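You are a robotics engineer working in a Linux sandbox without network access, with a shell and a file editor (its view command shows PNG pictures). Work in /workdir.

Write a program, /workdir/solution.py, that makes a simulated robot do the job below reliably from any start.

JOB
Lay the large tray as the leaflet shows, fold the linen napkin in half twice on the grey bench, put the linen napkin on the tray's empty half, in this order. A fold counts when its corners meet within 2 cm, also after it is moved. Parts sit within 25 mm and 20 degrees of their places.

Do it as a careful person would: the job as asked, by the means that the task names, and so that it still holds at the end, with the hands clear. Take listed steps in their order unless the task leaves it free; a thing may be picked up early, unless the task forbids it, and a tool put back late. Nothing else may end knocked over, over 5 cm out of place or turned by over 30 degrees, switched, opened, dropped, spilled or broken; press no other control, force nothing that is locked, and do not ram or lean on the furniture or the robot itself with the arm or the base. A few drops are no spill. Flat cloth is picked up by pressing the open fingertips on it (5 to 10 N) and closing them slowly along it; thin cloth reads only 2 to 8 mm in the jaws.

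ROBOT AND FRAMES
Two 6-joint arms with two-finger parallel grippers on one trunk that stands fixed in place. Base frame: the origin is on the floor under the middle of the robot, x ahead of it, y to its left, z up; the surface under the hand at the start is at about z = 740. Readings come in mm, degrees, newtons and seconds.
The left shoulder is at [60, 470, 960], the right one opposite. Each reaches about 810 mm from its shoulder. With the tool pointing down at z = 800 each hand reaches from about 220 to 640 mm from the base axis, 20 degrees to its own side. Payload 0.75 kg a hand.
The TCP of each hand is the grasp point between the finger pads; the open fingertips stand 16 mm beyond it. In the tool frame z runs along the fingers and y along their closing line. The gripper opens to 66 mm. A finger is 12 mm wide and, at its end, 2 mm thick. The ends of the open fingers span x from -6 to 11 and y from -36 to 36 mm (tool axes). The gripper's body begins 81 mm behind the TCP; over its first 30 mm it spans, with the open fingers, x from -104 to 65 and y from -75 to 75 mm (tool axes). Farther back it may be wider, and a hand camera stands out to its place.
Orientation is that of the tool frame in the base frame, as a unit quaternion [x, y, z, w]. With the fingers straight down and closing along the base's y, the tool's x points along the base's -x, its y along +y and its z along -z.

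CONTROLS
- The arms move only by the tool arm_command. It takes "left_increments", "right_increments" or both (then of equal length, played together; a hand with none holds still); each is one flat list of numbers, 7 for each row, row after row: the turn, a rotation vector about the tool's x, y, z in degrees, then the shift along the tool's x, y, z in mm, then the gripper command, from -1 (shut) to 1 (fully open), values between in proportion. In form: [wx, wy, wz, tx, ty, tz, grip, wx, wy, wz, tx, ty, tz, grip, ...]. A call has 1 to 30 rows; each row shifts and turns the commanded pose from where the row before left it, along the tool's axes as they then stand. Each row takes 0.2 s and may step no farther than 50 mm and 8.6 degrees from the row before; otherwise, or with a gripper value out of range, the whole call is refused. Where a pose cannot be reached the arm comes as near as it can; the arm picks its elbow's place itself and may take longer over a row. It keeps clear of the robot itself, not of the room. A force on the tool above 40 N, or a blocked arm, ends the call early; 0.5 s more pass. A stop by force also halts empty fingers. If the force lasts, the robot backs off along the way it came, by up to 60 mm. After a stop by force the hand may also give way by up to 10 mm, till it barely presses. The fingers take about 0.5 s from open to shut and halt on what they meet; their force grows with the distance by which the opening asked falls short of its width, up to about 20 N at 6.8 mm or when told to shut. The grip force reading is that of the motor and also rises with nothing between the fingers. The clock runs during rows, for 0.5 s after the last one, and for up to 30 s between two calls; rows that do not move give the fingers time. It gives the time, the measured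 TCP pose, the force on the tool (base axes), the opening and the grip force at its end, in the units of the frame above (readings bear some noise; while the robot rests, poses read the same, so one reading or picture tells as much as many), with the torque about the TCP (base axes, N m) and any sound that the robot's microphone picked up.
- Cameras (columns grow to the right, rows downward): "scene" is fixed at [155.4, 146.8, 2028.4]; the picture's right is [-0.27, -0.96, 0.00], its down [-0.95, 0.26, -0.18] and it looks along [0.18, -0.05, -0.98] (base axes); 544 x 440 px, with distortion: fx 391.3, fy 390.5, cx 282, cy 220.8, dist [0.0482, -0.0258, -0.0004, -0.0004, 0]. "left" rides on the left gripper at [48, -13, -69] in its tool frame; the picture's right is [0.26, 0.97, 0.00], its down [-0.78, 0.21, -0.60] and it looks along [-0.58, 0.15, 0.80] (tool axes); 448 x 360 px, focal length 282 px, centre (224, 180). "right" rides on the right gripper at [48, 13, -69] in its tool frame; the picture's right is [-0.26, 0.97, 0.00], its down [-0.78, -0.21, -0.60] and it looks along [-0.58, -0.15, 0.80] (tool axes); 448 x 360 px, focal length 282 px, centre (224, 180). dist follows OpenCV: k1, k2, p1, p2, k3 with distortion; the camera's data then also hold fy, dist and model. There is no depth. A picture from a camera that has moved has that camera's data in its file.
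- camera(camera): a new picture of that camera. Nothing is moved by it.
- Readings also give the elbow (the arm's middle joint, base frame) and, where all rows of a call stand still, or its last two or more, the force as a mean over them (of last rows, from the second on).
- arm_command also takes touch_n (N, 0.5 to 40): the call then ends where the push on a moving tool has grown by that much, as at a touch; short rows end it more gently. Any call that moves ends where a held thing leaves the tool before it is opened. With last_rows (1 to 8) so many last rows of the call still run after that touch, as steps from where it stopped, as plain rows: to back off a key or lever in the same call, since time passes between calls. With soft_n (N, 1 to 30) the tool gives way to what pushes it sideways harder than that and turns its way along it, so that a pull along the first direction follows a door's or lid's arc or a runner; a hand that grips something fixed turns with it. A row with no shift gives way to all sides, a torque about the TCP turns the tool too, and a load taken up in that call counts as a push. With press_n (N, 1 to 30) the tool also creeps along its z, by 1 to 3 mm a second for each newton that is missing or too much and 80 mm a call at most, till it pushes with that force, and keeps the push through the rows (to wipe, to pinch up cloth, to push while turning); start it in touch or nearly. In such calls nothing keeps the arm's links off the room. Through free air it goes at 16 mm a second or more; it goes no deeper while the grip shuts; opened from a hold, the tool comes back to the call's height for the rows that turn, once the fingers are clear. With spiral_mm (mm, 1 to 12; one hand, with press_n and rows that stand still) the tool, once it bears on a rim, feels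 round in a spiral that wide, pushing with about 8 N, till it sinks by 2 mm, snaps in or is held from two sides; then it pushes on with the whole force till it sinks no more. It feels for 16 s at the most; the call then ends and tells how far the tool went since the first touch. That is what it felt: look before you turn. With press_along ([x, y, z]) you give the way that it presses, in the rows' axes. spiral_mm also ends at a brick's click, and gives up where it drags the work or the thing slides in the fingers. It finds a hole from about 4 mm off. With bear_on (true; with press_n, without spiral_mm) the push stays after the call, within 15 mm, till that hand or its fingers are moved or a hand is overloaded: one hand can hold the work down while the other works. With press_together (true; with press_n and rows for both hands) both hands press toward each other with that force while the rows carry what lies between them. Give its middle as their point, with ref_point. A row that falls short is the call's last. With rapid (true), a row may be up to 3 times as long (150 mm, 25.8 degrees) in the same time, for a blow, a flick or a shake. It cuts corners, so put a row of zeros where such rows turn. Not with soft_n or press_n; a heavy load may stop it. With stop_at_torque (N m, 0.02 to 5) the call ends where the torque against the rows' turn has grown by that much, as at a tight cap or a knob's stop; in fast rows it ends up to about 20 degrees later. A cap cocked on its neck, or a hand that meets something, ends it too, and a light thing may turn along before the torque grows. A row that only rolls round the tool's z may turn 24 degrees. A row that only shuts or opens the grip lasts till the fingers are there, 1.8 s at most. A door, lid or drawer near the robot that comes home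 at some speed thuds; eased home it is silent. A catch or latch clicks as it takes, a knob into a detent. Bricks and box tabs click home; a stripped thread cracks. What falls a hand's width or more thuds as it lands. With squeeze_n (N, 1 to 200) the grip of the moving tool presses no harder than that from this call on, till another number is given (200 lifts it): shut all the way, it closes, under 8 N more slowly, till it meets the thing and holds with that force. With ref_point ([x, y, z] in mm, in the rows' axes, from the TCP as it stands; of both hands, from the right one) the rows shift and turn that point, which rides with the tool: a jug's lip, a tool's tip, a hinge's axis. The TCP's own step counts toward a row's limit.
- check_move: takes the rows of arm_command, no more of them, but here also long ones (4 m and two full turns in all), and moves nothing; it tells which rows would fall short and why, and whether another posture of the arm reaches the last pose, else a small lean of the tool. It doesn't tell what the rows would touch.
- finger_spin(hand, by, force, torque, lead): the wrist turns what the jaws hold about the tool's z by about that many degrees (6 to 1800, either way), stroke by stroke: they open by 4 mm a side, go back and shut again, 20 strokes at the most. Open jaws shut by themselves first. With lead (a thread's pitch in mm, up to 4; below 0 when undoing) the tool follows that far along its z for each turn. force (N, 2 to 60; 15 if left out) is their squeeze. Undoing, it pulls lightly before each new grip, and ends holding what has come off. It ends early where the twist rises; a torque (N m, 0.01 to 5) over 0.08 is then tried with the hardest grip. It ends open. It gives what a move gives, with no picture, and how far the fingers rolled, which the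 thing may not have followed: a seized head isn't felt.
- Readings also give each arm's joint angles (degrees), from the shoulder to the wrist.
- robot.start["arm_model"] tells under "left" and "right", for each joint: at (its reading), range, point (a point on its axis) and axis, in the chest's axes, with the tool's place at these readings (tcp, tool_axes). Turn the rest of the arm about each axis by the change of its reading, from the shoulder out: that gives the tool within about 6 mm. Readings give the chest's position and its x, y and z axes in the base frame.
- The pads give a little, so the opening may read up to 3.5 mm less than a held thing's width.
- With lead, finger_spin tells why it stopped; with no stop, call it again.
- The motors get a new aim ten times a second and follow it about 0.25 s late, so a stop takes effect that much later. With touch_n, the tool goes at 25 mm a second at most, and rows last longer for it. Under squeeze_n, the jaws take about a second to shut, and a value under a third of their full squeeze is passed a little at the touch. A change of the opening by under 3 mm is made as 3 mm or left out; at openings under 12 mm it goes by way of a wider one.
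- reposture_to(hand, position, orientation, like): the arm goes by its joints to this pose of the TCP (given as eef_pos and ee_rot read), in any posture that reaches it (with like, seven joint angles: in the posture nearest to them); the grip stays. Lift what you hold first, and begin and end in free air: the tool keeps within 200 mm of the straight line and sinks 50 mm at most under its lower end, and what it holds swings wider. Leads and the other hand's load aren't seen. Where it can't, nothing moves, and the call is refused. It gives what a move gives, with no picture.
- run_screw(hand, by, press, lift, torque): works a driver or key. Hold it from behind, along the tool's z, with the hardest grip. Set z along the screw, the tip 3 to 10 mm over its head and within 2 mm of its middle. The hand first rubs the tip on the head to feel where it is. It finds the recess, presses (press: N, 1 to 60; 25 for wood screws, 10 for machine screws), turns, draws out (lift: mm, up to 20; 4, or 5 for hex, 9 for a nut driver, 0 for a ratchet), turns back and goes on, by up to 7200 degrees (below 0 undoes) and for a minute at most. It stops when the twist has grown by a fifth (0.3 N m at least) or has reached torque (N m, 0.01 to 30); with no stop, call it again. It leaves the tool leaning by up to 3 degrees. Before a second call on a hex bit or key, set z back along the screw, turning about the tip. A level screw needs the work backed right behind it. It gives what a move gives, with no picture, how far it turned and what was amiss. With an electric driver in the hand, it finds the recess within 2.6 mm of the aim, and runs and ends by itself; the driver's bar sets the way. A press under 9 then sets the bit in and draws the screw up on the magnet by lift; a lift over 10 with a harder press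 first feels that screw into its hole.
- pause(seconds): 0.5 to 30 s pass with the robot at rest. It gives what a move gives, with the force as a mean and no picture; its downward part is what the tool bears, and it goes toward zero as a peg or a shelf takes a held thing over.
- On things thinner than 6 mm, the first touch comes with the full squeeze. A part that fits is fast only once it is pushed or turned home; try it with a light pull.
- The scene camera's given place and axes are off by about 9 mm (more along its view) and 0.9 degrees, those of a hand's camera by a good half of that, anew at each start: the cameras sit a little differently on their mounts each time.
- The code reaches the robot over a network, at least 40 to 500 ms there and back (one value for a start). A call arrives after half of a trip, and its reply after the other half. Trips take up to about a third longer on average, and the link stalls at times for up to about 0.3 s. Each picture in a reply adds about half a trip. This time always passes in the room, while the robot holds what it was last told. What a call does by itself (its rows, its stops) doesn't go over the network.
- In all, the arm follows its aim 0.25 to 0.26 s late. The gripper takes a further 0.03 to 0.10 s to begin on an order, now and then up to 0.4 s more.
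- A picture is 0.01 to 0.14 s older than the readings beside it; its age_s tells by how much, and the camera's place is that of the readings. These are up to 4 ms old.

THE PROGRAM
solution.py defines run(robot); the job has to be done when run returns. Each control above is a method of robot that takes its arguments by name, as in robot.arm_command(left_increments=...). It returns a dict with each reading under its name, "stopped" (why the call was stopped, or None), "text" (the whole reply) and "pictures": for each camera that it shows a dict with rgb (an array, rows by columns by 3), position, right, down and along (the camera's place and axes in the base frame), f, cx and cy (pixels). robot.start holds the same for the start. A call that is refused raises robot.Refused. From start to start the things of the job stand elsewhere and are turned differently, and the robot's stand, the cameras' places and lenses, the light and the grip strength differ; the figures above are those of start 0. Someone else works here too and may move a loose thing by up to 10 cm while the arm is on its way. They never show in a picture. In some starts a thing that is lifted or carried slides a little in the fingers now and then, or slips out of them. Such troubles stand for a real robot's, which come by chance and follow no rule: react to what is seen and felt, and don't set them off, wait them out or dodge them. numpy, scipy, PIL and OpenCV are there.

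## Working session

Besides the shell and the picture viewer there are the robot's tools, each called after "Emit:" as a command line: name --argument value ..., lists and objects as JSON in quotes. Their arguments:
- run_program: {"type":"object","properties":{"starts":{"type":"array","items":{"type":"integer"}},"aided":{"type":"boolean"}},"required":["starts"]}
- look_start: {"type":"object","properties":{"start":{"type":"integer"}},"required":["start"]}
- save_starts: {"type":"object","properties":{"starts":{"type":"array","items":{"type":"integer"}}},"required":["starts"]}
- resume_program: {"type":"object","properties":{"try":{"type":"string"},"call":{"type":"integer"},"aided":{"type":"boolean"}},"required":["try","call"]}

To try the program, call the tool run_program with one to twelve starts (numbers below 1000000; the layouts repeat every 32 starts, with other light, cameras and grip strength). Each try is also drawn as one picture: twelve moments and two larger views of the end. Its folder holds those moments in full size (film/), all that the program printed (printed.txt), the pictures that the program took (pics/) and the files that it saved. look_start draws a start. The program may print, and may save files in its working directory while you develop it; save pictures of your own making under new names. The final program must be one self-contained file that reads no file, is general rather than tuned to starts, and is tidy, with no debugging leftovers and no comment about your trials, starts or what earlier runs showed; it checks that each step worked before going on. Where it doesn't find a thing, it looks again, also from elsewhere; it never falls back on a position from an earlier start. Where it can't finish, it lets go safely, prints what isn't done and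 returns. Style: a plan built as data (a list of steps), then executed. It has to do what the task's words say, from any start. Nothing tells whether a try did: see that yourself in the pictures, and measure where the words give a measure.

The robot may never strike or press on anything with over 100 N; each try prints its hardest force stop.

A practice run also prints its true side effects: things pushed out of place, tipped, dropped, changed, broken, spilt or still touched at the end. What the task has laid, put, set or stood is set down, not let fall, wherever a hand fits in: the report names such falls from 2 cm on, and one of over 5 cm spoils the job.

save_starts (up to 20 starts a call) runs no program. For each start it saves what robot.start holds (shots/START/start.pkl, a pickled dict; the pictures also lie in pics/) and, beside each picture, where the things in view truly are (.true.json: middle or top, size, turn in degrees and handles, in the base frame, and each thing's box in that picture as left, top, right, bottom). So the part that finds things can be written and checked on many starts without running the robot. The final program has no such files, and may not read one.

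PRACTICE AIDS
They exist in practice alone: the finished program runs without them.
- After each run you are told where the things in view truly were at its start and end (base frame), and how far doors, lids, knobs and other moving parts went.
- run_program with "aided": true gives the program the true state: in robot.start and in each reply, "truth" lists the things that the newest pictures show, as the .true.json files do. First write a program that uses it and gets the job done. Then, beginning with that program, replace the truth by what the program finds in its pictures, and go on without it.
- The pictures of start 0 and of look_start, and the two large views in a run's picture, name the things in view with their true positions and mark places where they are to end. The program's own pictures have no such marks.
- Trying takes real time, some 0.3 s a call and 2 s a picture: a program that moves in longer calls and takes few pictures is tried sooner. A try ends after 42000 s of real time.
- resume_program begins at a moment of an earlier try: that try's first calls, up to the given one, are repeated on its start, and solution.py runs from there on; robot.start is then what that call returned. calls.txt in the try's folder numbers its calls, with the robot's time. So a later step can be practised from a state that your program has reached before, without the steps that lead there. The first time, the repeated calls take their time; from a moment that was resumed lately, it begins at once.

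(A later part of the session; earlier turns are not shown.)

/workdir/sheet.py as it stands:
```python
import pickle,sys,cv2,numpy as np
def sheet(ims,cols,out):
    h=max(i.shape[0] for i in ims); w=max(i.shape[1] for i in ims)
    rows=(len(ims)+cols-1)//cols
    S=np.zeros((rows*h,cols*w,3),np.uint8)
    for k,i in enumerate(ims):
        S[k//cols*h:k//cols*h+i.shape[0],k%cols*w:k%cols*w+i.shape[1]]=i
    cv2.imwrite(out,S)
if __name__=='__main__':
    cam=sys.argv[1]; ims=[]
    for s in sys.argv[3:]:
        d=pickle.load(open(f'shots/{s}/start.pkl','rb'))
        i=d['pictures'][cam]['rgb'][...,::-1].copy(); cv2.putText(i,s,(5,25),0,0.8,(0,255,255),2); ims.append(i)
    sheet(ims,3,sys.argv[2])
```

Emit:
run_program --starts '[0]' --aided true

```text
start 0: the program ran to its end; ended at 24 s after 31 calls; force stops 0; side effects: none; picture: runs/003_start0/film.png
truly, at the start (base frame, mm): green saucer middle [326.0, 265.0, 751.0], turned -85.0 degrees; green cup middle [639.0, 252.0, 771.0], turned 117.0 degrees; sugar sachet middle [566.0, -303.0, 781.0], turned -78.0 degrees; linen napkin middle [400.0, -50.0, 740.0], its own corners [[255.0, 85.0, 740.0], [265.0, -195.0, 740.0], [545.0, -185.0, 740.0], [535.0, 95.0, 740.0]], 100% lying open; grey bench top [560.0, -150.0, 740.0], turned -90.0 degrees; tray's empty half top [390.0, -332.0, 748.0], turned -90.0 degrees; microwave timer dial middle [550.0, 827.0, 1007.0], turned to 0.0 degrees (shut 0.0, open 300.0); large wooden tray middle [390.0, -415.0, 748.0], turned -90.0 degrees; sugar holder middle [566.0, -303.0, 752.0], turned -78.0 degrees; leaflet middle [737.0, -483.0, 873.0], turned -98.0 degrees
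truly, at the end (base frame, mm): green saucer middle [326.0, 265.0, 751.0], turned -85.0 degrees; green cup middle [639.0, 252.0, 771.0], turned 117.0 degrees; sugar sachet middle [566.0, -303.0, 781.0], turned -78.0 degrees; linen napkin middle [400.0, -50.0, 740.0], its own corners [[255.0, 85.0, 740.0], [265.0, -195.0, 740.0], [545.0, -185.0, 740.0], [535.0, 95.0, 740.0]], 100% lying open; grey bench top [560.0, -150.0, 740.0], turned -90.0 degrees; tray's empty half top [390.0, -332.0, 748.0], turned -90.0 degrees; microwave timer dial middle [550.0, 827.0, 1007.0], turned to 0.0 degrees (shut 0.0, open 300.0); large wooden tray middle [390.0, -415.0, 748.0], turned -90.0 degrees; sugar holder middle [566.0, -303.0, 752.0], turned -78.0 degrees; leaflet middle [737.0, -483.0, 873.0], turned -98.0 degrees
truly, parts that move: microwave timer dial turns from 0 (shut) to 300 (open) degrees: 0 at the start, 0 to 0 on the way, 0 at the end
', "right joints allow a turn about the tool's z of", 'chest position', 'chest axes', 'truth', 'pictures']) dict_keys([])
every row is in reach
move t=4.2 pos [ 481.3 -438.6 1050.2] F [8.  0.8 0.1] j [5.2, -2.7, 0.0, 98.2, -2.2, 61.4, 5.9] stop None err [ 1.3  1.4 -9.8] rot [ 0.1  1.8 -0.1]
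still t=5.3 pos [ 481.9 -439.8 1050.7] F [7.2 1.9 1. ] j [4.8, -2.7, 0.0, 98.2, -1.8, 61.2, 5.5] stop None err [ 1.9  0.2 -9.3] rot [ 0.5  1.5 -0.1]
every row is in reach
move t=7.0 pos [ 556.7 -401.4 1011.5] F [-8.9 -1.4 -1. ] j [9.5, 10.9, 0.0, 89.6, -5.2, 52.4, 12.0] stop None err [-3.3 -1.4  1.5] rot [ 0.4  0.5 -0.3]
still t=8.0 pos [ 557.7 -401.4 1012. ] F [-8.3 -2.1 -0.7] j [9.5, 10.9, 0.0, 89.5, -5.2, 52.2, 12.0] stop None err [-2.3 -1.4  2. ] rot [ 0.4  0.2 -0.1]
every row is in reach
move t=9.6 pos [ 573.2 -499.4  967.7] F [1.7 0.  3.7] j [-4.3, 14.7, 0.0, 93.1, 3.6, 44.0, -6.1] stop None err [3.2 0.6 7.7] rot [ 0.5 -0.4 -0. ]
still t=10.7 pos [ 573.3 -500.2  966.6] F [0.7 0.  3.6] j [-4.4, 14.8, 0.0, 93.1, 3.8, 43.9, -6.3] stop None err [ 3.3 -0.2  6.6] rot [ 0.6 -0.4 -0.1]
every row is in reach
move t=12.2 pos [ 560.5 -578.9  945.2] F [-0.2  0.1  3.8] j [-15.3, 16.3, 0.0, 95.2, 11.7, 41.7, -22.1] stop None err [0.5 1.1 5.2] rot [ 0.6 -0.4  0. ]
still t=13.2 pos [ 560.3 -579.4  944.7] F [ 0.  -0.3  3.2] j [-15.4, 16.4, 0.0, 95.3, 11.9, 41.7, -22.3] stop None err [0.3 0.6 4.7] rot [ 0.7 -0.4 -0.1]
every row is in reach
move t=15.4 pos [ 570.9 -351.9  923. ] F [-9.  -3.  -0.5] j [15.6, 20.1, 0.0, 93.8, -10.8, 39.4, 22.6] stop None err [ 0.9 -1.9  3. ] rot [ 0.5 -0.  -0.1]
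still t=16.5 pos [ 571.7 -351.4  923.3] F [-8.8 -2.9 -0.3] j [15.7, 20.2, 0.0, 93.6, -11.0, 39.5, 22.7] stop None err [ 1.7 -1.4  3.3] rot [ 0.5 -0.  -0. ]
every row is in reach
move t=18.8 pos [ 586.8 -587.1  900.7] F [-10.2   3.7   0.6] j [-15.4, 24.7, 0.0, 91.1, 12.6, 38.0, -23.4] stop None err [-3.2  2.9  0.7] rot [ 0.7  0.1 -0.1]
still t=19.9 pos [ 587.3 -587.7  900.8] F [-9.5  3.5 -0.5] j [-15.5, 24.8, 0.0, 91.0, 12.8, 38.1, -23.6] stop None err [-2.7  2.3  0.8] rot [ 0.8 -0.  -0. ]
every row is in reach
move t=22.4 pos [ 402.5 -401.8  993.3] F [ 8.5  1.7 -0.3] j [11.1, -0.3, 0.0, 103.2, 0.3, 77.5, 11.0] stop None err [ 2.5 -1.8 -6.7] rot [0.2 0.6 0. ]
still t=23.4 pos [ 401.3 -401.1  994.2] F [10.2  1.6  0. ] j [11.3, -0.4, 0.0, 103.3, 0.3, 77.6, 11.1] stop None err [ 1.3 -1.1 -5.8] rot [0.1 0.6 0.1]
taken
dict_keys(['stopped', 'text', 'taken', 'truth', 'pictures']) dict_keys(['right'])
```

```bash
cd /workdir; ls runs/003_start0 runs/003_start0/pics runs/003_start0/film; head -32 runs/003_start0/printed.txt | cut -c1-700; head -8 runs/003_start0/calls.txt | cut -c1-200; python3 - <<'E'
import cv2,glob
from sheet import sheet
fs=sorted(glob.glob('runs/003_start0/pics/*right.png'))
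print(fs)
ims=[cv2.resize(cv2.rotate(cv2.imread(f),cv2.ROTATE_180),None,fx=1.3,fy=1.3,interpolation=cv2.INTER_CUBIC) for f in fs[-7:-1]]
sheet(ims,3,'tmp/a.png')
E
```

```text
runs/003_start0:
calls.txt
film
film.png
pics
printed.txt
solution.py

runs/003_start0/film:
00_0s.png
01_0s.png
02_5s.png
03_5s.png
04_11s.png
05_11s.png
06_16s.png
07_16s.png
08_22s.png
09_22s.png
10_24s.png
11_24s.png

runs/003_start0/pics:
000_left.json
000_left.png
000_right.json
000_right.png
000_scene.json
000_scene.png
008_right.json
008_right.png
012_right.json
012_right.png
017_right.json
017_right.png
021_right.json
021_right.png
026_right.json
026_right.png
030_right.json
030_right.png
035_right.json
035_right.png
start t=0.0 pos [ 404.7 -272.4  994.9] F [-0.6  0.9 -0.3] j [29.9, 8.7, 0.0, 91.5, -0.1, 80.4, 29.7] stop None
still t=0.8 pos [ 405.1 -272.1  994.9] F [3.3 1.4 1.2] j [29.9, 8.7, 0.0, 91.5, -0.1, 80.3, 29.7] stop None err [0.4 0.3 0. ] rot [ 0.  -0.1  0. ]
still t=1.7 pos [ 405.1 -272.1  994.8] F [2.6 1.5 1.4] j [29.9, 8.7, 0.0, 91.5, -0.1, 80.3, 29.7] stop None err [ 0.4  0.3 -0.1] rot [ 0.  -0.1  0. ]
still t=2.5 pos [ 405.1 -272.2  994.7] F [2.8 1.9 1.2] j [29.9, 8.7, 0.0, 91.6, -0.1, 80.2, 29.7] stop None err [ 0.4  0.2 -0.2] rot [ 0.  -0.1  0. ]
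time_s: 2.5
left_eef_pos: [369.6, 660.9, 1028.9]
left_ee_rot: [-0.001, 1.0, -0.01, -0.015]
left_contact_force: [0.7, -1.0, 0.5]
left_mean force: [-0.03, -0.7, 0.45]
left_torque: [0.02, 0.07, 0.02]
left_width: 65.9
left_finger_force: 0.0
left_joint angles: [-31.7, 2.5, 0.0, 93.0, 0.0, 86.7, -31.7]
left_elbow: [122.2, 508.0, 1257.0]
right_eef_pos: [405.1, -272.2, 994.7]
right_ee_rot: [-0.001, 1.0, -0.003, -0.003]
right_contact_force: [2.8, 1.9, 1.2]
right_mean force: [2.34, 1.6, 1.51]
right_torque: [-0.07, 0.17, 0.01]
right_width: 65.9
right_finger_force: 0.1
right_joint angles: [29.9, 8.7, 0.0, 91.6, -0.1, 80.2, 29.7]
right_elbow: [150.0, -417.9, 1248.1]
right joints allow a turn about the tool's z of: [140.0, -200.0]
chest position: [0.0, 0.0, 959.8]
chest axes: [[1.0, 0.0, 0.0], [0.0, 1.0, 0.0], [0.0, 0.0, 1.0]]
dict_keys(['stopped', 'text', 'time_s', 'left_eef_pos', 'left_ee_rot', 'left_contact_force', 'left_mean force', 'left_torque', 'left_width', 'left_finger_force', 'left_joint angles', 'left_elbow', 'right_eef_pos', 'right_ee_rot', 'right_contact_force', 'right_mean force', 'right_torque', 'right_width', 'right_finger_force', 'right_joint angles', 'right_elbow', "right joints allow a turn about the tool's z of", 'chest position', 'chest axes', 'truth', 'pictures']) dict_keys([])
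every row is in reach
move t=4.2 pos [ 481.3 -438.6 1050.2] F [8.  0.8 0.1] j [5.2, -2.7, 0.0, 98.2, -2.2, 61.4, 5.9] stop None err [ 1.3  1.4 -9.8] rot [ 0.1  1.8 -0.1]
still t=5.3 pos [ 481.9 -439.8 1050.7] F [7.2 1.9 1. ] j [4.8, -2.7, 0.0, 98.2, -1.8, 61.2, 5.5] stop None err [ 1.9  0.2 -9.3] rot [ 0.5  1.5 -0.1]
every row is in reach
move t=7.0 pos [ 556.7 -401.4 1011.5] F [-8.9 -1.4 -1. ] j [9.5, 10.9, 0.0, 89.6, -5.2, 52.4, 12.0] stop None err [-3.3 -1.4  1.5] rot [ 0.4  0.5 -0.3]
1 0.8 s arm_command
2 1.7 s arm_command
3 2.5 s arm_command
4 2.6 s check_move
5 4.2 s arm_command
6 5.3 s arm_command
7 5.4 s camera
8 5.6 s check_move
['runs/003_start0/pics/000_right.png', 'runs/003_start0/pics/008_right.png', 'runs/003_start0/pics/012_right.png', 'runs/003_start0/pics/017_right.png', 'runs/003_start0/pics/021_right.png', 'runs/003_start0/pics/026_right.png', 'runs/003_start0/pics/030_right.png', 'runs/003_start0/pics/035_right.png']
```

View /workdir/tmp/a.png

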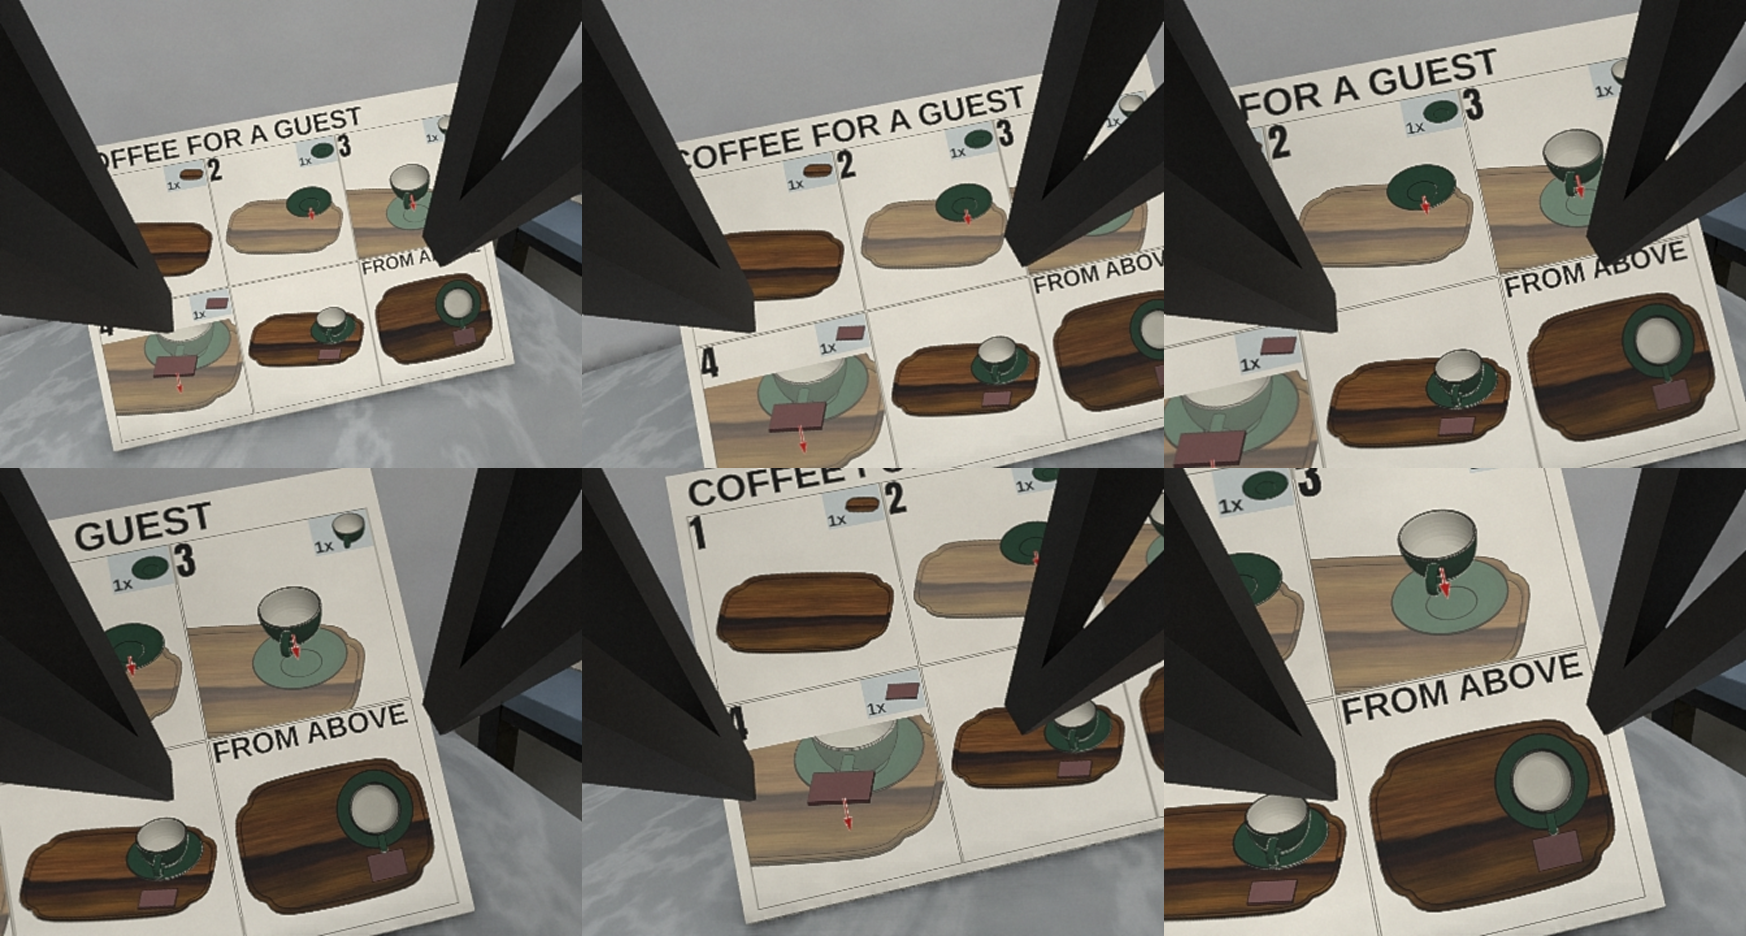

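```bash
cd /workdir; python3 - <<'E'
import cv2,numpy as np
im=cv2.rotate(cv2.imread('runs/003_start0/pics/030_right.png'),cv2.ROTATE_180)
big=cv2.resize(im[130:360,110:400],None,fx=4,fy=4,interpolation=cv2.INTER_CUBIC)
cv2.imwrite('tmp/a.png',big)
E
```

```text
(no output)
```

View /workdir/tmp/a.png

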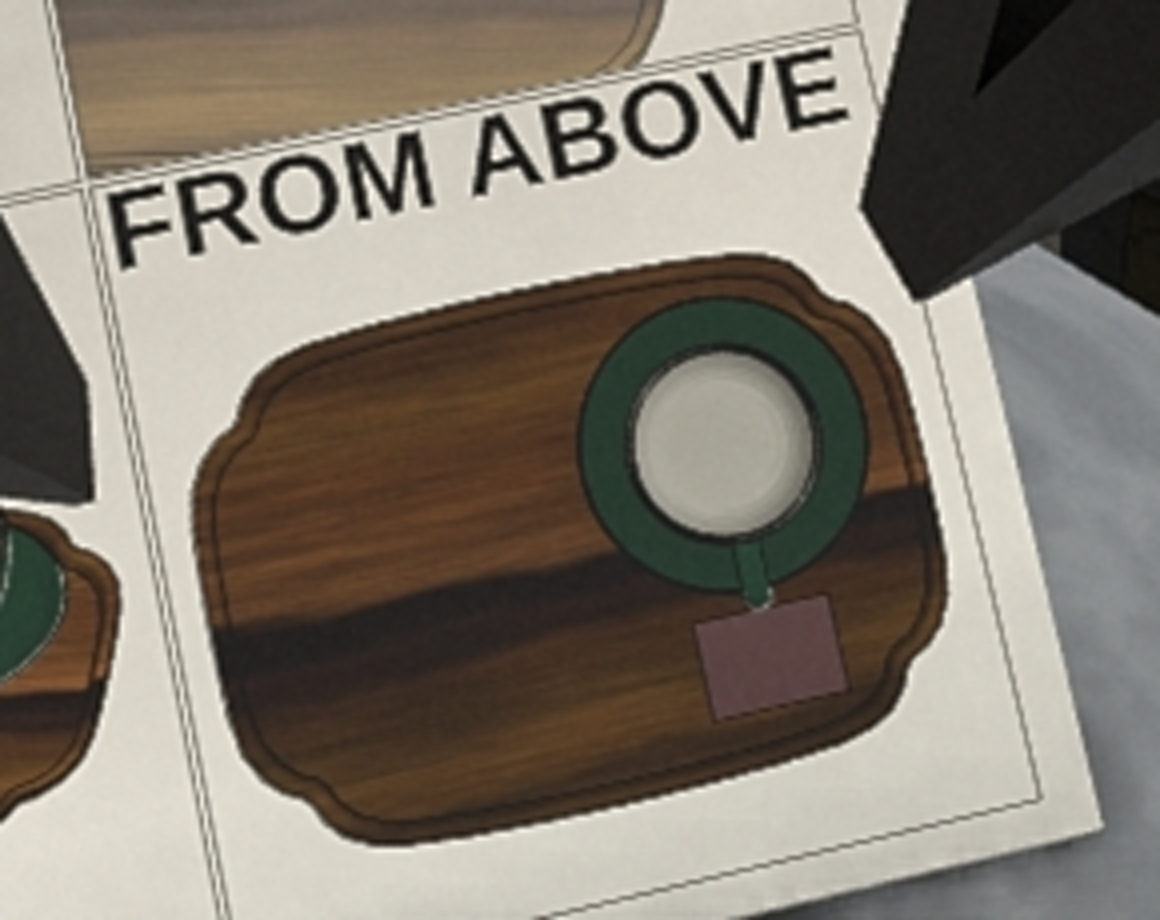

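```bash
cd /workdir; python3 - <<'E'
import cv2,numpy as np
big=cv2.imread('tmp/a.png')
H=cv2.getPerspectiveTransform(np.float32([[91,187],[859,32],[1041,798],[243,989]]),np.float32([[0,0],[900,0],[900,900],[0,900]]))
w=cv2.warpPerspective(big,H,(900,900),borderValue=(200,210,210))
hsv=cv2.cvtColor(w,cv2.COLOR_BGR2HSV)
m=(cv2.cvtColor(w,cv2.COLOR_BGR2GRAY)<130).astype(np.uint8)
m=cv2.morphologyEx(m,cv2.MORPH_OPEN,np.ones((9,9)))
n,l,st,c=cv2.connectedComponentsWithStats(m)
k=1+np.argmax(st[1:,4]); x,y,W,Hh=st[k,:4]; print(st[k])
def mm(p): return ((p[0]-(x+W/2))*381/W, -(p[1]-(y+Hh/2))*266/Hh)
def tr(p): return cv2.perspectiveTransform(np.float32([[p]]),H)[0,0]
for nme,p in dict(s1=(696,627),s2=(828,595),s3=(847,688),s4=(717,720),cup=(724,443),handle=(762,606)).items(): print(nme,np.round(mm(tr(p)),1))
b=w.astype(int); g=((b[...,1]-b[...,2])>8).astype(np.uint8)
g=cv2.morphologyEx(g,cv2.MORPH_OPEN,np.ones((7,7)))
cs,_=cv2.findContours(g,cv2.RETR_EXTERNAL,cv2.CHAIN_APPROX_NONE); c=max(cs,key=len)[:,0]
print(np.round(mm(c.min(0)),1),np.round(mm(c.max(0)),1))
E
```

```text
[    35    215    826    588 408225]
s1 [ 53.  -54.9]
s2 [123.8 -54. ]
s3 [ 122.7 -101.6]
s4 [  53.3 -102.5]
cup [88.1 33. ]
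handle [ 88.9 -52. ]
[ 13.8 106.3] [161.  -50.7]
```

```bash
cd /workdir
cat > lib1.py <<'E'
import numpy as np, cv2, pickle
from scipy.spatial.transform import Rotation as Rot
np.set_printoptions(precision=1, suppress=True, linewidth=200)
X, Y, Z = np.eye(3)
DOWN = np.diag([-1., 1., -1.])
def rot(axis, deg):
    axis = np.asarray(axis, float)
    return Rot.from_rotvec(axis / np.linalg.norm(axis) * np.radians(deg)).as_matrix()
def rotvec(R): return np.degrees(Rot.from_matrix(R).as_rotvec())
def from_rotvec(v): return Rot.from_rotvec(np.radians(v)).as_matrix()
def tool(yaw=0, pitch=0, roll=0):
    return rot(Z, yaw) @ rot(Y, -pitch) @ DOWN @ rot(Z, roll)
def V(*a): return np.array(a, float)
def heading(v): return np.degrees(np.arctan2(v[1], v[0]))
def polar(deg): return V(np.cos(np.radians(deg)), np.sin(np.radians(deg)), 0)
def wrap(a): return (a + 180) % 360 - 180

class Arm:
    def __init__(self, name, start):
        self.name = name
        m = start['arm_model'][name]
        pts = np.array(m['point'])
        self.shoulder = pts[1] + start['chest position']
        self.upper = np.linalg.norm(pts[3] - pts[1]); self.fore = np.linalg.norm(pts[5] - pts[3])
        self.hand = np.linalg.norm(m['tcp'] - pts[5])
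        self.bend = np.degrees(np.arccos((pts[3] - pts[1])[2] / self.upper)) * np.sign((pts[3]-pts[1]) @ np.cross(m['axis'][1], Z)) - m['at'][1]
        self.limits = np.array(m['range'])[[0, 1, 3, 4, 5, 6]]
        self.read(start); self.resync(); self.grip = 1.
    def read(self, r):
        n = self.name
        self.pos = np.array(r[n + '_eef_pos'], float); self.rot = Rot.from_quat(r[n + '_ee_rot']).as_matrix()
        self.force = np.array(r.get(n + '_mean force', r[n + '_contact_force'])); self.width = r[n + '_width']
        self.torque = np.array(r[n + '_torque']); self.squeeze = r[n + '_finger_force']
        self.q = np.array(r[n + '_joint angles'])[[0, 1, 3, 4, 5, 6]]
    def resync(self): self.p, self.R = self.pos.copy(), self.rot.copy()
    def joints(self, p, R):
        w = p - self.hand * R[:, 2] - self.shoulder
        d = np.linalg.norm(w)
        if d > self.upper + self.fore - 1: return None
        a1 = heading(w)
        aim = np.degrees(np.arctan2(np.hypot(w[0], w[1]), w[2]))
        up = aim - np.degrees(np.arccos((self.upper**2 + d*d - self.fore**2) / (2 * self.upper * d)))
        fore = aim + np.degrees(np.arccos((self.fore**2 + d*d - self.upper**2) / (2 * self.fore * d)))
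        M = (rot(Z, a1) @ rot(Y, fore)).T @ R
        a5, a6, a7 = Rot.from_matrix(M).as_euler('ZYZ', degrees=True)
        s = 1 if self.name == 'right' else -1
        return V(s * a1, up - self.bend, fore - up + self.bend, s * a5, a6, s * a7)
    def margin(self, p, R):
        q = self.joints(p, R)
        return -99. if q is None else min((q - self.limits[:, 0]).min(), (self.limits[:, 1] - q).min())

class Rig:
    def __init__(self, robot):
        self.robot = robot; self.last = robot.start
        self.left, self.right = Arm('left', robot.start), Arm('right', robot.start)
        self.arms = (self.left, self.right); self.log = []
    def take(self, r):
        self.last = r
        for a in self.arms: a.read(r)
        return r
    def follow(self, paths, step=35., turn=7., still=0, **opt):
        """paths: {arm: [(p, R, grip or None[, rows])...]}"""
        rows = {a: [] for a in paths}; ends = {a: [] for a in paths}
        cur = {a: (a.p, a.R, a.grip) for a in paths}
        for k in range(len(next(iter(paths.values())))):
            n = 1
            for a in paths:
                w = paths[a][k]
                n = max(n, np.ceil(np.linalg.norm(w[0] - cur[a][0]) / step), np.ceil(np.linalg.norm(rotvec(cur[a][1].T @ w[1])) / turn), w[3] if len(w) > 3 else 1)
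            n = int(n)
            for a in paths:
                w = paths[a][k]; p0, R0, g0 = cur[a]; g1 = g0 if len(w) < 3 or w[2] is None else w[2]
                rv = rotvec(R0.T @ w[1])
                for i in range(n):
                    Rk = R0 @ from_rotvec(rv * i / n); g = g0 + (g1 - g0) * (i + 1) / n
                    rows[a].append(list(rv / n) + list(Rk.T @ (w[0] - p0) / n) + [g])
                    ends[a].append((p0 + (w[0] - p0) * (i + 1) / n, R0 @ from_rotvec(rv * (i + 1) / n), g))
                cur[a] = (np.array(w[0], float), w[1], g1)
        for a in paths:
            rows[a] += [[0] * 6 + [cur[a][2]]] * still; ends[a] += [cur[a]] * still
        total = len(next(iter(rows.values())))
        for s in range(0, total, 30):
            r = self.take(self.robot.arm_command(**{a.name + '_increments': [float(np.clip(x, -1, 1)) if j == 6 else float(x) for row in rows[a][s:s+30] for j, x in enumerate(row)] for a in paths}, **opt))
            for a in paths: a.p, a.R, a.grip = ends[a][min(s + 30, total) - 1]
            if r['stopped']:
                for a in paths: a.resync()
                return r['stopped']
    def go(self, a, p=None, R=None, grip=None, rows=1, **opt):
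        return self.follow({a: [(a.p if p is None else np.array(p, float), a.R if R is None else R, grip, rows)]}, **opt)
    def trim(self, goals, times=2, tol=1.5):
        for _ in range(times):
            if all(np.linalg.norm(p - a.pos) < tol for a, (p, R) in goals.items()): break
            self.follow({a: [(a.p + p - a.pos, R @ a.rot.T @ a.R)] for a, (p, R) in goals.items()}, still=1)
    def look(self, cam, tag=''):
        r = self.robot.camera(camera=cam)
        pic = r['pictures'][cam]
        self.log.append(dict(tag=tag, cam=cam, pic=pic, truth=r.get('truth'), arms={a.name: dict(pos=a.pos, rot=a.rot, q=a.q, width=a.width, p=a.p, R=a.R, force=a.force, torque=a.torque) for a in self.arms}))
        self.truth = r.get('truth')
        return pic
    def show(self, tag, *arms):
        for a in arms:
            print(f"{tag} {a.name[0]} t={self.last['time_s']} pos {a.pos} cmd-pos {a.p - a.pos} rot {rotvec(a.R @ a.rot.T)} F {a.force} T {np.round(a.torque*100)} w {a.width} g {a.squeeze} stop {self.last['stopped']}")
    def save(self): pickle.dump(self.log, open('log.pkl', 'wb'))
def grip_for(mm): return mm / 33. - 1
def thing(truth, name):
    if isinstance(truth, dict): truth = truth.get('things', truth)
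    return next((t for t in truth if t['name'] == name), None)
E
python3 - <<'E'
from lib1 import *
for s in (0,1,3,7):
    d=pickle.load(open(f'shots/{s}/start.pkl','rb'))
    for n in ('left','right'):
        a=Arm(n,d); print(a.q,a.joints(a.pos,a.rot),a.bend,a.upper,a.fore,a.hand)
print(a.joints(V(570.9,-351.9,923),tool(0,28)), [15.6, 20.1, 93.8, -10.8, 39.4, 22.6])
E
cat > exp.py <<'E'
def run(robot):
    rig = Rig(robot)
    print(type(robot.start['truth']), str(robot.start['truth'])[:300])
    nap = V(*thing(robot.start['truth'], 'linen napkin')['centre'])
    for a in rig.arms:
        o = rig.right if a is rig.left else rig.left
        s = 1 if a is rig.left else -1
        home = V(330, s * 480, 1020), tool(0, 0)
        rig.follow({b: [(V(330, b.shoulder[1], 1020), tool(0, 0))] for b in rig.arms})
        az = heading(nap - a.shoulder)
        for yaw, pitch, h in [(az, 0, 230), (az, -15, 250), (az + 30, 0, 230), (az - 30, 0, 230), (az, 20, 200), (az, 35, 170), (az+s*70, 0, 230), (az-s*70, 0, 230), (az, 0, 150), (az, 0, 230)]:
            R = tool(yaw, pitch)
            look = R @ V(-0.58, s * 0.15, 0.8)
            look = R @ V(-0.58, s * 0.15, 0.8) + 0.25 * R[:, 0]
            cam = nap - look / -look[2] * (h + 70)
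            p = cam - R @ V(48, -13 * s, -69)
            if a.margin(p, R) < 2: print('skip', yaw, pitch); continue
            rig.go(a, p, R, still=2); rig.show('view', a); rig.look(a.name)
        rig.go(a, *home)
    rig.look('scene')
    rig.save()
E
cat lib1.py exp.py > solution.py
```

```text
[-31.7   2.5  93.    0.   86.7 -31.7] [-31.7   2.4  93.    0.1  86.6 -31.7] 11.23200987670242 305.9073389116384 299.9708152470837 199.74388601406554
[29.9  8.7 91.5 -0.1 80.4 29.7] [29.9  8.6 91.5 -0.1 80.4 29.8] 11.2274936104001 305.8781783651786 300.0086832076698 199.81146113273883
[-31.    3.6 100.3  -0.1  78.2 -31. ] [-31.    3.6 100.3  -0.1  78.2 -31. ] 11.23584263920775 305.8224321399593 299.94961243515553 199.73151979595008
[17.5  8.4 80.2  0.  92.  17.5] [17.6  8.3 80.4 -0.  91.9 17.6] 11.235007435131921 305.8865966334583 299.93327591316034 199.71264356569918
[ 9.8  6.7 94.  -0.1 80.   9.7] [ 9.8  6.7 94.  -0.1 80.   9.8] 11.229429956065111 305.8879043048286 300.00274998739593 199.81601537414363
[54.3 28.1 61.4  0.  91.4 54.2] [54.2 28.  61.4  0.  91.3 54.1] 11.228600468605894 305.8273042094182 299.9938166029427 199.71935309328435
[ 62.5  33.4  37.2   0.  110.3  62.4] [ 62.5  33.4  37.2  -0.1 110.3  62.4] 11.228309812103554 305.8261597705468 299.99923333235375 199.82184565257123
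[ 29.5  -3.5 102.4   0.1  81.7  29.4] [ 29.6  -3.5 102.4   0.   81.6  29.5] 11.232340164648239 305.88125146860506 299.96894839299614 199.71026513426895
[ 15.8  20.2  93.8 -11.6  39.5  23. ] [15.6, 20.1, 93.8, -10.8, 39.4, 22.6]
```

Emit:
run_program --starts '[0,2,5]' --aided true

```text
start 0: the program ran to its end; ended at 57 s after 37 calls; force stops 0; side effects: none; picture: runs/004_start0/film.png
truly, at the start (base frame, mm): green saucer middle [326.0, 265.0, 751.0], turned -85.0 degrees; green cup middle [639.0, 252.0, 771.0], turned 117.0 degrees; sugar sachet middle [566.0, -303.0, 781.0], turned -78.0 degrees; linen napkin middle [400.0, -50.0, 740.0], its own corners [[255.0, 85.0, 740.0], [265.0, -195.0, 740.0], [545.0, -185.0, 740.0], [535.0, 95.0, 740.0]], 100% lying open; grey bench top [560.0, -150.0, 740.0], turned -90.0 degrees; tray's empty half top [390.0, -332.0, 748.0], turned -90.0 degrees; microwave timer dial middle [550.0, 827.0, 1007.0], turned to 0.0 degrees (shut 0.0, open 300.0); large wooden tray middle [390.0, -415.0, 748.0], turned -90.0 degrees; sugar holder middle [566.0, -303.0, 752.0], turned -78.0 degrees; leaflet middle [737.0, -483.0, 873.0], turned -98.0 degrees
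truly, at the end (base frame, mm): green saucer middle [326.0, 265.0, 751.0], turned -85.0 degrees; green cup middle [639.0, 252.0, 771.0], turned 117.0 degrees; sugar sachet middle [566.0, -303.0, 781.0], turned -78.0 degrees; linen napkin middle [400.0, -50.0, 740.0], its own corners [[255.0, 85.0, 740.0], [265.0, -195.0, 740.0], [545.0, -185.0, 740.0], [535.0, 95.0, 740.0]], 100% lying open; grey bench top [560.0, -150.0, 740.0], turned -90.0 degrees; tray's empty half top [390.0, -332.0, 748.0], turned -90.0 degrees; large wooden tray middle [390.0, -415.0, 748.0], turned -90.0 degrees; sugar holder middle [566.0, -303.0, 752.0], turned -78.0 degrees; microwave timer dial middle [550.0, 827.0, 1007.0], turned to 0.0 degrees (shut 0.0, open 300.0); leaflet middle [737.0, -483.0, 873.0], turned -98.0 degrees
truly, parts that move: microwave timer dial turns from 0 (shut) to 300 (open) degrees: 0 at the start, 0 to 0 on the way, 0 at the end
.0, 63.0], 'yaw': 117.0, 'tilt': 0, 'foot_top_z': [740.0, 803.0], 'handles': [[61
view l t=5.8 pos [323.4  -7.7 962.5] cmd-pos [-1.1 -2.6  8.5] rot [-1.1  0.3 -0.2] F [-8.8 15.5 -4.5] T [-25. -10.   0.] w 65.9 g 0.1 stop None
skip -56.82148834060726 -15
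skip -26.82148834060726 0
view l t=8.1 pos [353.3  23.  943.2] cmd-pos [-0.7  0.2 27.8] rot [-3.1 -0.9  0. ] F [ 11.8 -18.8   2.8] T [16. 19.  4.] w 65.9 g 0.0 stop None
view l t=10.5 pos [262.6  73.7 942.9] cmd-pos [-2.2 -2.3 18.7] rot [-2.5 -0.3  0.1] F [ 5.3 -9.9  0.2] T [24. 14. -1.] w 65.9 g 0.1 stop None
view l t=12.5 pos [186.9 165.  941.1] cmd-pos [-3.  -1.9  9.9] rot [-2.2  0.1 -0.2] F [ 2.9 -8.   0.1] T [25.  5.  9.] w 65.9 g 0.0 stop None
skip 13.17851165939274 0
view l t=16.1 pos [409.6  36.5 964.4] cmd-pos [1.2 0.1 6.6] rot [-1.2  0.1  0.2] F [-12.3  14.8  -4.6] T [-15. -13.   3.] w 65.9 g 0.1 stop None
view l t=19.4 pos [356.1 -25.1 883.5] cmd-pos [-3.1 -4.6  7.5] rot [-1.5  0.3  0.1] F [-10.9  19.   -2.3] T [-17.  -9.  -3.] w 65.9 g 0.0 stop None
view l t=21.2 pos [326.6  -9.4 941.8] cmd-pos [-4.3 -0.9 29.2] rot [-2.9 -0.5  0.1] F [ 10.8 -19.    2.1] T [-22. -15.  -4.] w 65.9 g 0.1 stop None
view r t=29.3 pos [319.7 -81.3 971.5] cmd-pos [-1.  -0.4 -0.5] rot [0.2 0.6 0.7] F [-6.1 -9.1 -2.9] T [17. -4. -3.] w 65.9 g 0.0 stop None
skip 51.00900595749453 -15
view r t=31.7 pos [ 345.5 -116.8  958.7] cmd-pos [-0.1 -1.3 12.3] rot [ 1.5 -0.5  0.1] F [ 7.6 10.6  1. ] T [-17.  10.   0.] w 65.9 g 0.1 stop None
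view r t=34.7 pos [314.9 -39.3 972.3] cmd-pos [-1.1  2.5 -1.3] rot [0.2 0.7 0. ] F [ -6.6 -11.6  -3.2] T [21. -6.  4.] w 65.9 g 0.1 stop None
view r t=37.1 pos [ 249.3 -155.8  955. ] cmd-pos [-0.5 -0.8  6.6] rot [1.3 0.1 0.4] F [ 4.3  7.6 -0.1] T [-16.   0.  -5.] w 65.9 g 0.1 stop None
view r t=39.2 pos [ 164.7 -238.   950.6] cmd-pos [-1.3 -2.1  0.4] rot [0.5 0.8 0.1] F [ 2.9  7.  -0.2] T [18.  6.  7.] w 65.9 g 0.1 stop None
view r t=42.9 pos [342.4  16.7 973.8] cmd-pos [ 0.  -1.2 -2.8] rot [ 0.3  0.5 -0.2] F [ -8.1 -13.2  -3.8] T [ 13. -12.   0.] w 65.9 g 0.1 stop None
view r t=48.3 pos [ 401.  -135.4  958.5] cmd-pos [ 1.  -1.8 12.5] rot [ 1.4 -0.8  0.2] F [10.2 10.6  1.2] T [-13.  18.   0.] w 65.9 g 0.2 stop None
view r t=51.7 pos [352.2 -68.3 892.6] cmd-pos [-1.1  2.8 -1.6] rot [ 0.6  0.4 -0.1] F [-5.3 -8.   0.5] T [-11.  18.   1.] w 65.9 g 0.2 stop None
view r t=53.6 pos [320.4 -81.3 958.9] cmd-pos [-1.7 -0.4 12.1] rot [ 1.4 -0.3 -0.1] F [ 7.5 10.  -0.1] T [21. -6.  2.] w 65.9 g 0.2 stop None

start 2: the program ran to its end; ended at 39 s after 27 calls; force stops 0; side effects: none; picture: runs/004_start2/film.png
truly, at the start (base frame, mm): green saucer middle [366.0, 304.0, 751.0], turned -102.0 degrees; green cup middle [646.0, 289.0, 771.0], turned 149.0 degrees; sugar sachet middle [629.0, -267.0, 781.0], turned -84.0 degrees; linen napkin middle [450.0, 50.0, 740.0], its own corners [[305.0, 185.0, 740.0], [315.0, -95.0, 740.0], [595.0, -85.0, 740.0], [585.0, 195.0, 740.0]], 100% lying open; grey bench top [610.0, -50.0, 740.0], turned -90.0 degrees; tray's empty half top [440.0, -232.0, 748.0], turned -90.0 degrees; microwave timer dial middle [600.0, 927.0, 1007.0], turned to 0.0 degrees (shut 0.0, open 300.0); microwave power dial middle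 [600.0, 927.0, 1104.0], turned to 180.0 degrees (shut 0.0, open 180.0); brass finial middle [400.0, -1040.0, 775.0], turned -90.0 degrees
truly, at the end (base frame, mm): green saucer middle [366.0, 304.0, 751.0], turned -102.0 degrees; green cup middle [646.0, 289.0, 771.0], turned 149.0 degrees; sugar sachet middle [629.0, -267.0, 781.0], turned -84.0 degrees; linen napkin middle [450.0, 50.0, 740.0], its own corners [[305.0, 185.0, 740.0], [315.0, -95.0, 740.0], [595.0, -85.0, 740.0], [585.0, 195.0, 740.0]], 100% lying open; grey bench top [610.0, -50.0, 740.0], turned -90.0 degrees; tray's empty half top [440.0, -232.0, 748.0], turned -90.0 degrees; large wooden tray middle [440.0, -315.0, 748.0], turned -90.0 degrees
truly, parts that move: microwave timer dial turns from 0 (shut) to 300 (open) degrees: 0 at the start, 0 to 0 on the way, 0 at the end; microwave power dial turns from 0 (shut) to 180 (open) degrees: 180 at the start, 180 to 180 on the way, 180 at the end
<class 'list'> [{'name': 'green saucer', 'centre': [366.0, 304.0, 751.0], 'size': [153.0, 153.0, 21.0], 'yaw': -102.0, 'tilt': 0, 'foot_top_z': [740.0, 761.0]}, {'name': 'green cup', 'centre': [646.0, 289.0, 771.0], 'size': [137.0, 104.0, 63.0], 'yaw': 149.0, 'tilt': 0, 'foot_top_z': [740.0, 803.0], 'handles': [[5
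view l t=5.7 pos [366.   79.5 960.6] cmd-pos [ 0.8 -3.4 10.4] rot [-1.4  0.3 -0.5] F [-7.5 10.1 -3.1] T [-24. -15.   3.] w 66.0 g 0.0 stop None
skip -47.12109639666146 -15
view l t=7.8 pos [365.5  33.  961.3] cmd-pos [-0.6 -2.   9.7] rot [-1.2  0.2  0. ] F [-9.1 13.6 -4.2] T [-23. -20.  -1.] w 66.0 g 0.0 stop None
view l t=10.7 pos [393.1 115.  950.1] cmd-pos [-2.1 -0.8 20.9] rot [-2.6 -1.  -0. ] F [  9.7 -10.9   1.8] T [23. 17.  1.] w 66.0 g 0.1 stop None
view l t=13.0 pos [293.4 146.3 948.4] cmd-pos [-1.4 -0.2 13.2] rot [-2.4 -0.4  0.2] F [ 5.2 -7.2  0.6] T [24. 21.  4.] w 66.0 g 0.1 stop None
view l t=14.9 pos [202.  224.5 945. ] cmd-pos [-0.9 -0.9  6. ] rot [-1.9  0.2 -0.2] F [ 2.5 -6.   1.3] T [25. 11. 12.] w 66.0 g 0.1 stop None
skip 22.878903603338543 0
view l t=18.4 pos [445.6 137.6 965.5] cmd-pos [ 0.4 -0.5  5.5] rot [-1.1  0.   0. ] F [-10.1   8.4  -3.1] T [-20. -19.   1.] w 66.0 g 0.1 stop None
view l t=21.8 pos [400.6  66.8 882.7] cmd-pos [-0.4 -4.7  8.3] rot [-1.7 -0.2  0.1] F [-8. 10.  0.] T [18. 19. -1.] w 66.0 g 0.2 stop None
view l t=23.5 pos [368.4  74.6 946.7] cmd-pos [-1.6  1.5 24.3] rot [-2.5 -0.6  0.1] F [  8.7 -11.    0.2] T [-22. -16.  -4.] w 66.0 g 0.1 stop None
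skip 53.13010235415598 0
skip 53.13010235415598 -15
view r t=31.2 pos [399.7 -21.  966.5] cmd-pos [-1.7  1.   4.5] rot [1.4 0.3 0.3] F [-6.4 -8.2 -1.7] T [-25.  13.  -3.] w 66.0 g 0.1 stop None
skip 23.13010235415598 0
view r t=33.5 pos [302.9 -65.2 940.4] cmd-pos [-0.   3.1 21.2] rot [ 2.6 -0.6 -0.1] F [6.4 9.8 0.2] T [-18.  14.  -2.] w 66.0 g 0.1 stop None
view r t=35.5 pos [ 222.9 -149.3  937.6] cmd-pos [-2.3  0.6 13.4] rot [ 2.3 -0.   0.1] F [ 3.8  7.7 -0.5] T [-24.   9.  -9.] w 66.0 g 0.0 stop None
skip -16.86989764584402 0
skip 123.13010235415598 0
skip 53.13010235415598 0
skip 53.13010235415598 0

start 5: the program ran to its end; ended at 66 s after 37 calls; force stops 0; side effects: none; picture: runs/004_start5/film.png
truly, at the start (base frame, mm): green saucer middle [366.0, 334.0, 751.0], turned 16.0 degrees; green cup middle [634.0, 200.0, 771.0], turned 46.0 degrees; sugar sachet middle [581.0, -113.0, 781.0], turned -66.0 degrees; linen napkin middle [400.0, 0.0, 740.0], its own corners [[255.0, 135.0, 740.0], [265.0, -145.0, 740.0], [545.0, -135.0, 740.0], [535.0, 145.0, 740.0]], 100% lying open; grey bench top [560.0, -100.0, 740.0], turned -90.0 degrees; tray's empty half top [390.0, -282.0, 748.0], turned -90.0 degrees; large wooden tray middle [390.0, -365.0, 748.0], turned -90.0 degrees; microwave timer dial middle [550.0, 877.0, 1007.0], turned to 0.0 degrees (shut 0.0, open 300.0); sugar holder middle [581.0, -113.0, 752.0], turned -66.0 degrees
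truly, at the end (base frame, mm): green saucer middle [366.0, 334.0, 751.0], turned 16.0 degrees; green cup middle [634.0, 200.0, 771.0], turned 46.0 degrees; sugar sachet middle [581.0, -113.0, 781.0], turned -66.0 degrees; linen napkin middle [400.0, 0.0, 740.0], its own corners [[255.0, 135.0, 740.0], [265.0, -145.0, 740.0], [545.0, -135.0, 740.0], [535.0, 145.0, 740.0]], 100% lying open; grey bench top [560.0, -100.0, 740.0], turned -90.0 degrees; tray's empty half top [390.0, -282.0, 748.0], turned -90.0 degrees; large wooden tray middle [390.0, -365.0, 748.0], turned -90.0 degrees
truly, parts that move: microwave timer dial turns from 0 (shut) to 300 (open) degrees: 0 at the start, 0 to 0 on the way, 0 at the end
7.0, 104.0, 63.0], 'yaw': 46.0, 'tilt': 0, 'foot_top_z': [740.0, 803.0], 'handles': [[678.
view l t=6.2 pos [322.1  40.3 963.1] cmd-pos [-1.5 -4.3  7.9] rot [-1.3  0.4 -0.5] F [-7.1 11.8 -3.7] T [-27.  -7.   1.] w 66.0 g 0.1 stop None
skip -54.1098608829013 -15
view l t=8.9 pos [315.5  -5.6 960.8] cmd-pos [-2.3 -2.9 10.2] rot [-1.3  0.4  0.1] F [-8.9 16.8 -4.9] T [-15. -15.  -1.] w 66.0 g 0.0 stop None
view l t=12.6 pos [350.3  70.6 946.9] cmd-pos [-1.1  0.3 24.1] rot [-2.8 -0.7 -0.1] F [  8.5 -12.4   1. ] T [-2. -5. -1.] w 66.0 g 0.0 stop None
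view l t=15.5 pos [256.3 116.  946.3] cmd-pos [-1.5 -1.4 15.3] rot [-2.4 -0.3  0. ] F [ 4.9 -8.6 -0.2] T [19. 14.  3.] w 66.0 g 0.1 stop None
view l t=18.3 pos [178.8 204.4 941.5] cmd-pos [-4.7 -1.8  9.5] rot [-1.9  0.5 -0.2] F [ 2.5 -7.2  0.8] T [20. 10. 10.] w 66.0 g 0.0 stop None
skip 15.890139117098698 0
view l t=22.6 pos [406.6  89.  964.2] cmd-pos [ 0.1 -2.   6.8] rot [-1.4 -0.1 -0.2] F [-9.9 10.6 -4.1] T [-21. -10.   1.] w 66.0 g 0.1 stop None
view l t=26.6 pos [354.9  22.5 884.6] cmd-pos [-2.8 -4.4  6.4] rot [-1.1  0.4  0.1] F [ 0.5 -0.3  3.1] T [22.  4.  0.] w 66.0 g 0.1 stop None
view l t=29.0 pos [322.7  36.7 946.1] cmd-pos [-2.1 -0.7 24.9] rot [-2.7 -0.5  0.2] F [  8.5 -14.    1.1] T [-23. -11.  -3.] w 66.0 g 0.1 stop None
view r t=38.0 pos [321.8 -37.1 975.3] cmd-pos [-1.2  1.1 -4.3] rot [0.3 0.2 0.2] F [ -6.4 -11.8  -4. ] T [28. -9. -4.] w 66.0 g 0.1 stop None
skip 54.1098608829013 -15
view r t=40.8 pos [349.  -69.2 959.1] cmd-pos [ 0.2 -1.7 11.9] rot [ 1.4 -0.6 -0.1] F [ 9.  12.9  2.4] T [-22.  13.  -6.] w 66.0 g 0.1 stop None
view r t=44.4 pos [313.1   6.2 971.1] cmd-pos [ 0.1  2.3 -0.1] rot [ 0.1  0.6 -0.1] F [ -8.6 -16.1  -5.4] T [26. -7.  1.] w 66.0 g 0.0 stop None
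view r t=47.4 pos [ 254.8 -114.2  956. ] cmd-pos [ 0.  -0.4  5.6] rot [ 1.   0.1 -0.1] F [3.6 8.4 0.7] T [-25.   7.   0.] w 66.0 g 0.0 stop None
view r t=50.2 pos [ 176.6 -202.2  951.4] cmd-pos [-2.5 -0.4 -0.4] rot [0.5 0.5 0.2] F [2.  6.1 1.5] T [-21.   7. -10.] w 66.0 g 0.0 stop None
skip -15.890139117098698 0
view r t=54.4 pos [404.9 -87.4 971.4] cmd-pos [ 1.8  0.4 -0.4] rot [0.1 0.1 0.2] F [ -9.8 -10.1  -3.9] T [ 23. -12.  -1.] w 66.0 g 0.0 stop None
view r t=58.4 pos [352.8 -20.7 891.1] cmd-pos [-0.7  2.6 -0.1] rot [0.5 0.3 0. ] F [-5.  -8.   0.1] T [-22.  10.   3.] w 66.0 g 0.0 stop None
view r t=60.7 pos [324.5 -35.9 956.6] cmd-pos [-3.9 -0.1 14.4] rot [ 1.5 -0.4  0.1] F [ 6.8 10.9  0.5] T [ 24. -17.   3.] w 66.0 g 0.1 stop None
```

```bash
cd /workdir; ls runs; ls runs/004_start0; head -3 runs/004_start0/printed.txt | cut -c1-400; cat > vw.py <<'E'
import pickle,sys,cv2,numpy as np
from sheet import sheet
# usage: vw.py run cols scale [indices or tags...]
run=sys.argv[1]; import glob
run=glob.glob(f'runs/{run}*')[0]
L=pickle.load(open(run+'/log.pkl','rb'))
cols=int(sys.argv[2]); sc=float(sys.argv[3]); sel=sys.argv[4:]
idx=[]
for s in sel:
    if ':' in s: a,b=s.split(':'); idx+=list(range(len(L)))[int(a) if a else None:int(b) if b else None]
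    elif s.lstrip('-').isdigit(): idx.append(int(s)%len(L))
    else: idx+=[i for i,l in enumerate(L) if l['tag'].startswith(s) or l['cam']==s]
if not sel: idx=range(len(L))
ims=[]
for i in idx:
    l=L[i]; im=l['pic']['rgb'][...,::-1].copy()
    if l['cam']!='scene': im=cv2.rotate(im,cv2.ROTATE_180)
    else: im=cv2.resize(im,(448,360),interpolation=cv2.INTER_AREA) if any(L[j]['cam']!='scene' for j in idx) else im
    im=cv2.resize(im,None,fx=sc,fy=sc,interpolation=cv2.INTER_CUBIC if sc>1 else cv2.INTER_AREA)
    cv2.putText(im,f"{i} {l['cam'][0]} {l['tag']}",(5,18),0,0.55,(0,255,255),1,cv2.LINE_AA); ims.append(im)
sheet(ims,cols,'tmp/a.png')
E
python3 vw.py 004 5 0.7
```

```text
002_start1
003_start0
004_start0
004_start2
004_start5
calls.txt
film
film.png
log.pkl
pics
printed.txt
solution.py
<class 'list'> [{'name': 'green saucer', 'centre': [326.0, 265.0, 751.0], 'size': [153.0, 153.0, 21.0], 'yaw': -85.0, 'tilt': 0, 'foot_top_z': [740.0, 761.0]}, {'name': 'green cup', 'centre': [639.0, 252.0, 771.0], 'size': [137.0, 104.0, 63.0], 'yaw': 117.0, 'tilt': 0, 'foot_top_z': [740.0, 803.0], 'handles': [[61
view l t=5.8 pos [323.4  -7.7 962.5] cmd-pos [-1.1 -2.6  8.5] rot [-1.1  0.3 -0.2] F [-8.8 15.5 -4.5] T [-25. -10.   0.] w 65.9 g 0.1 stop None
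skip -56.82148834060726 -15
```

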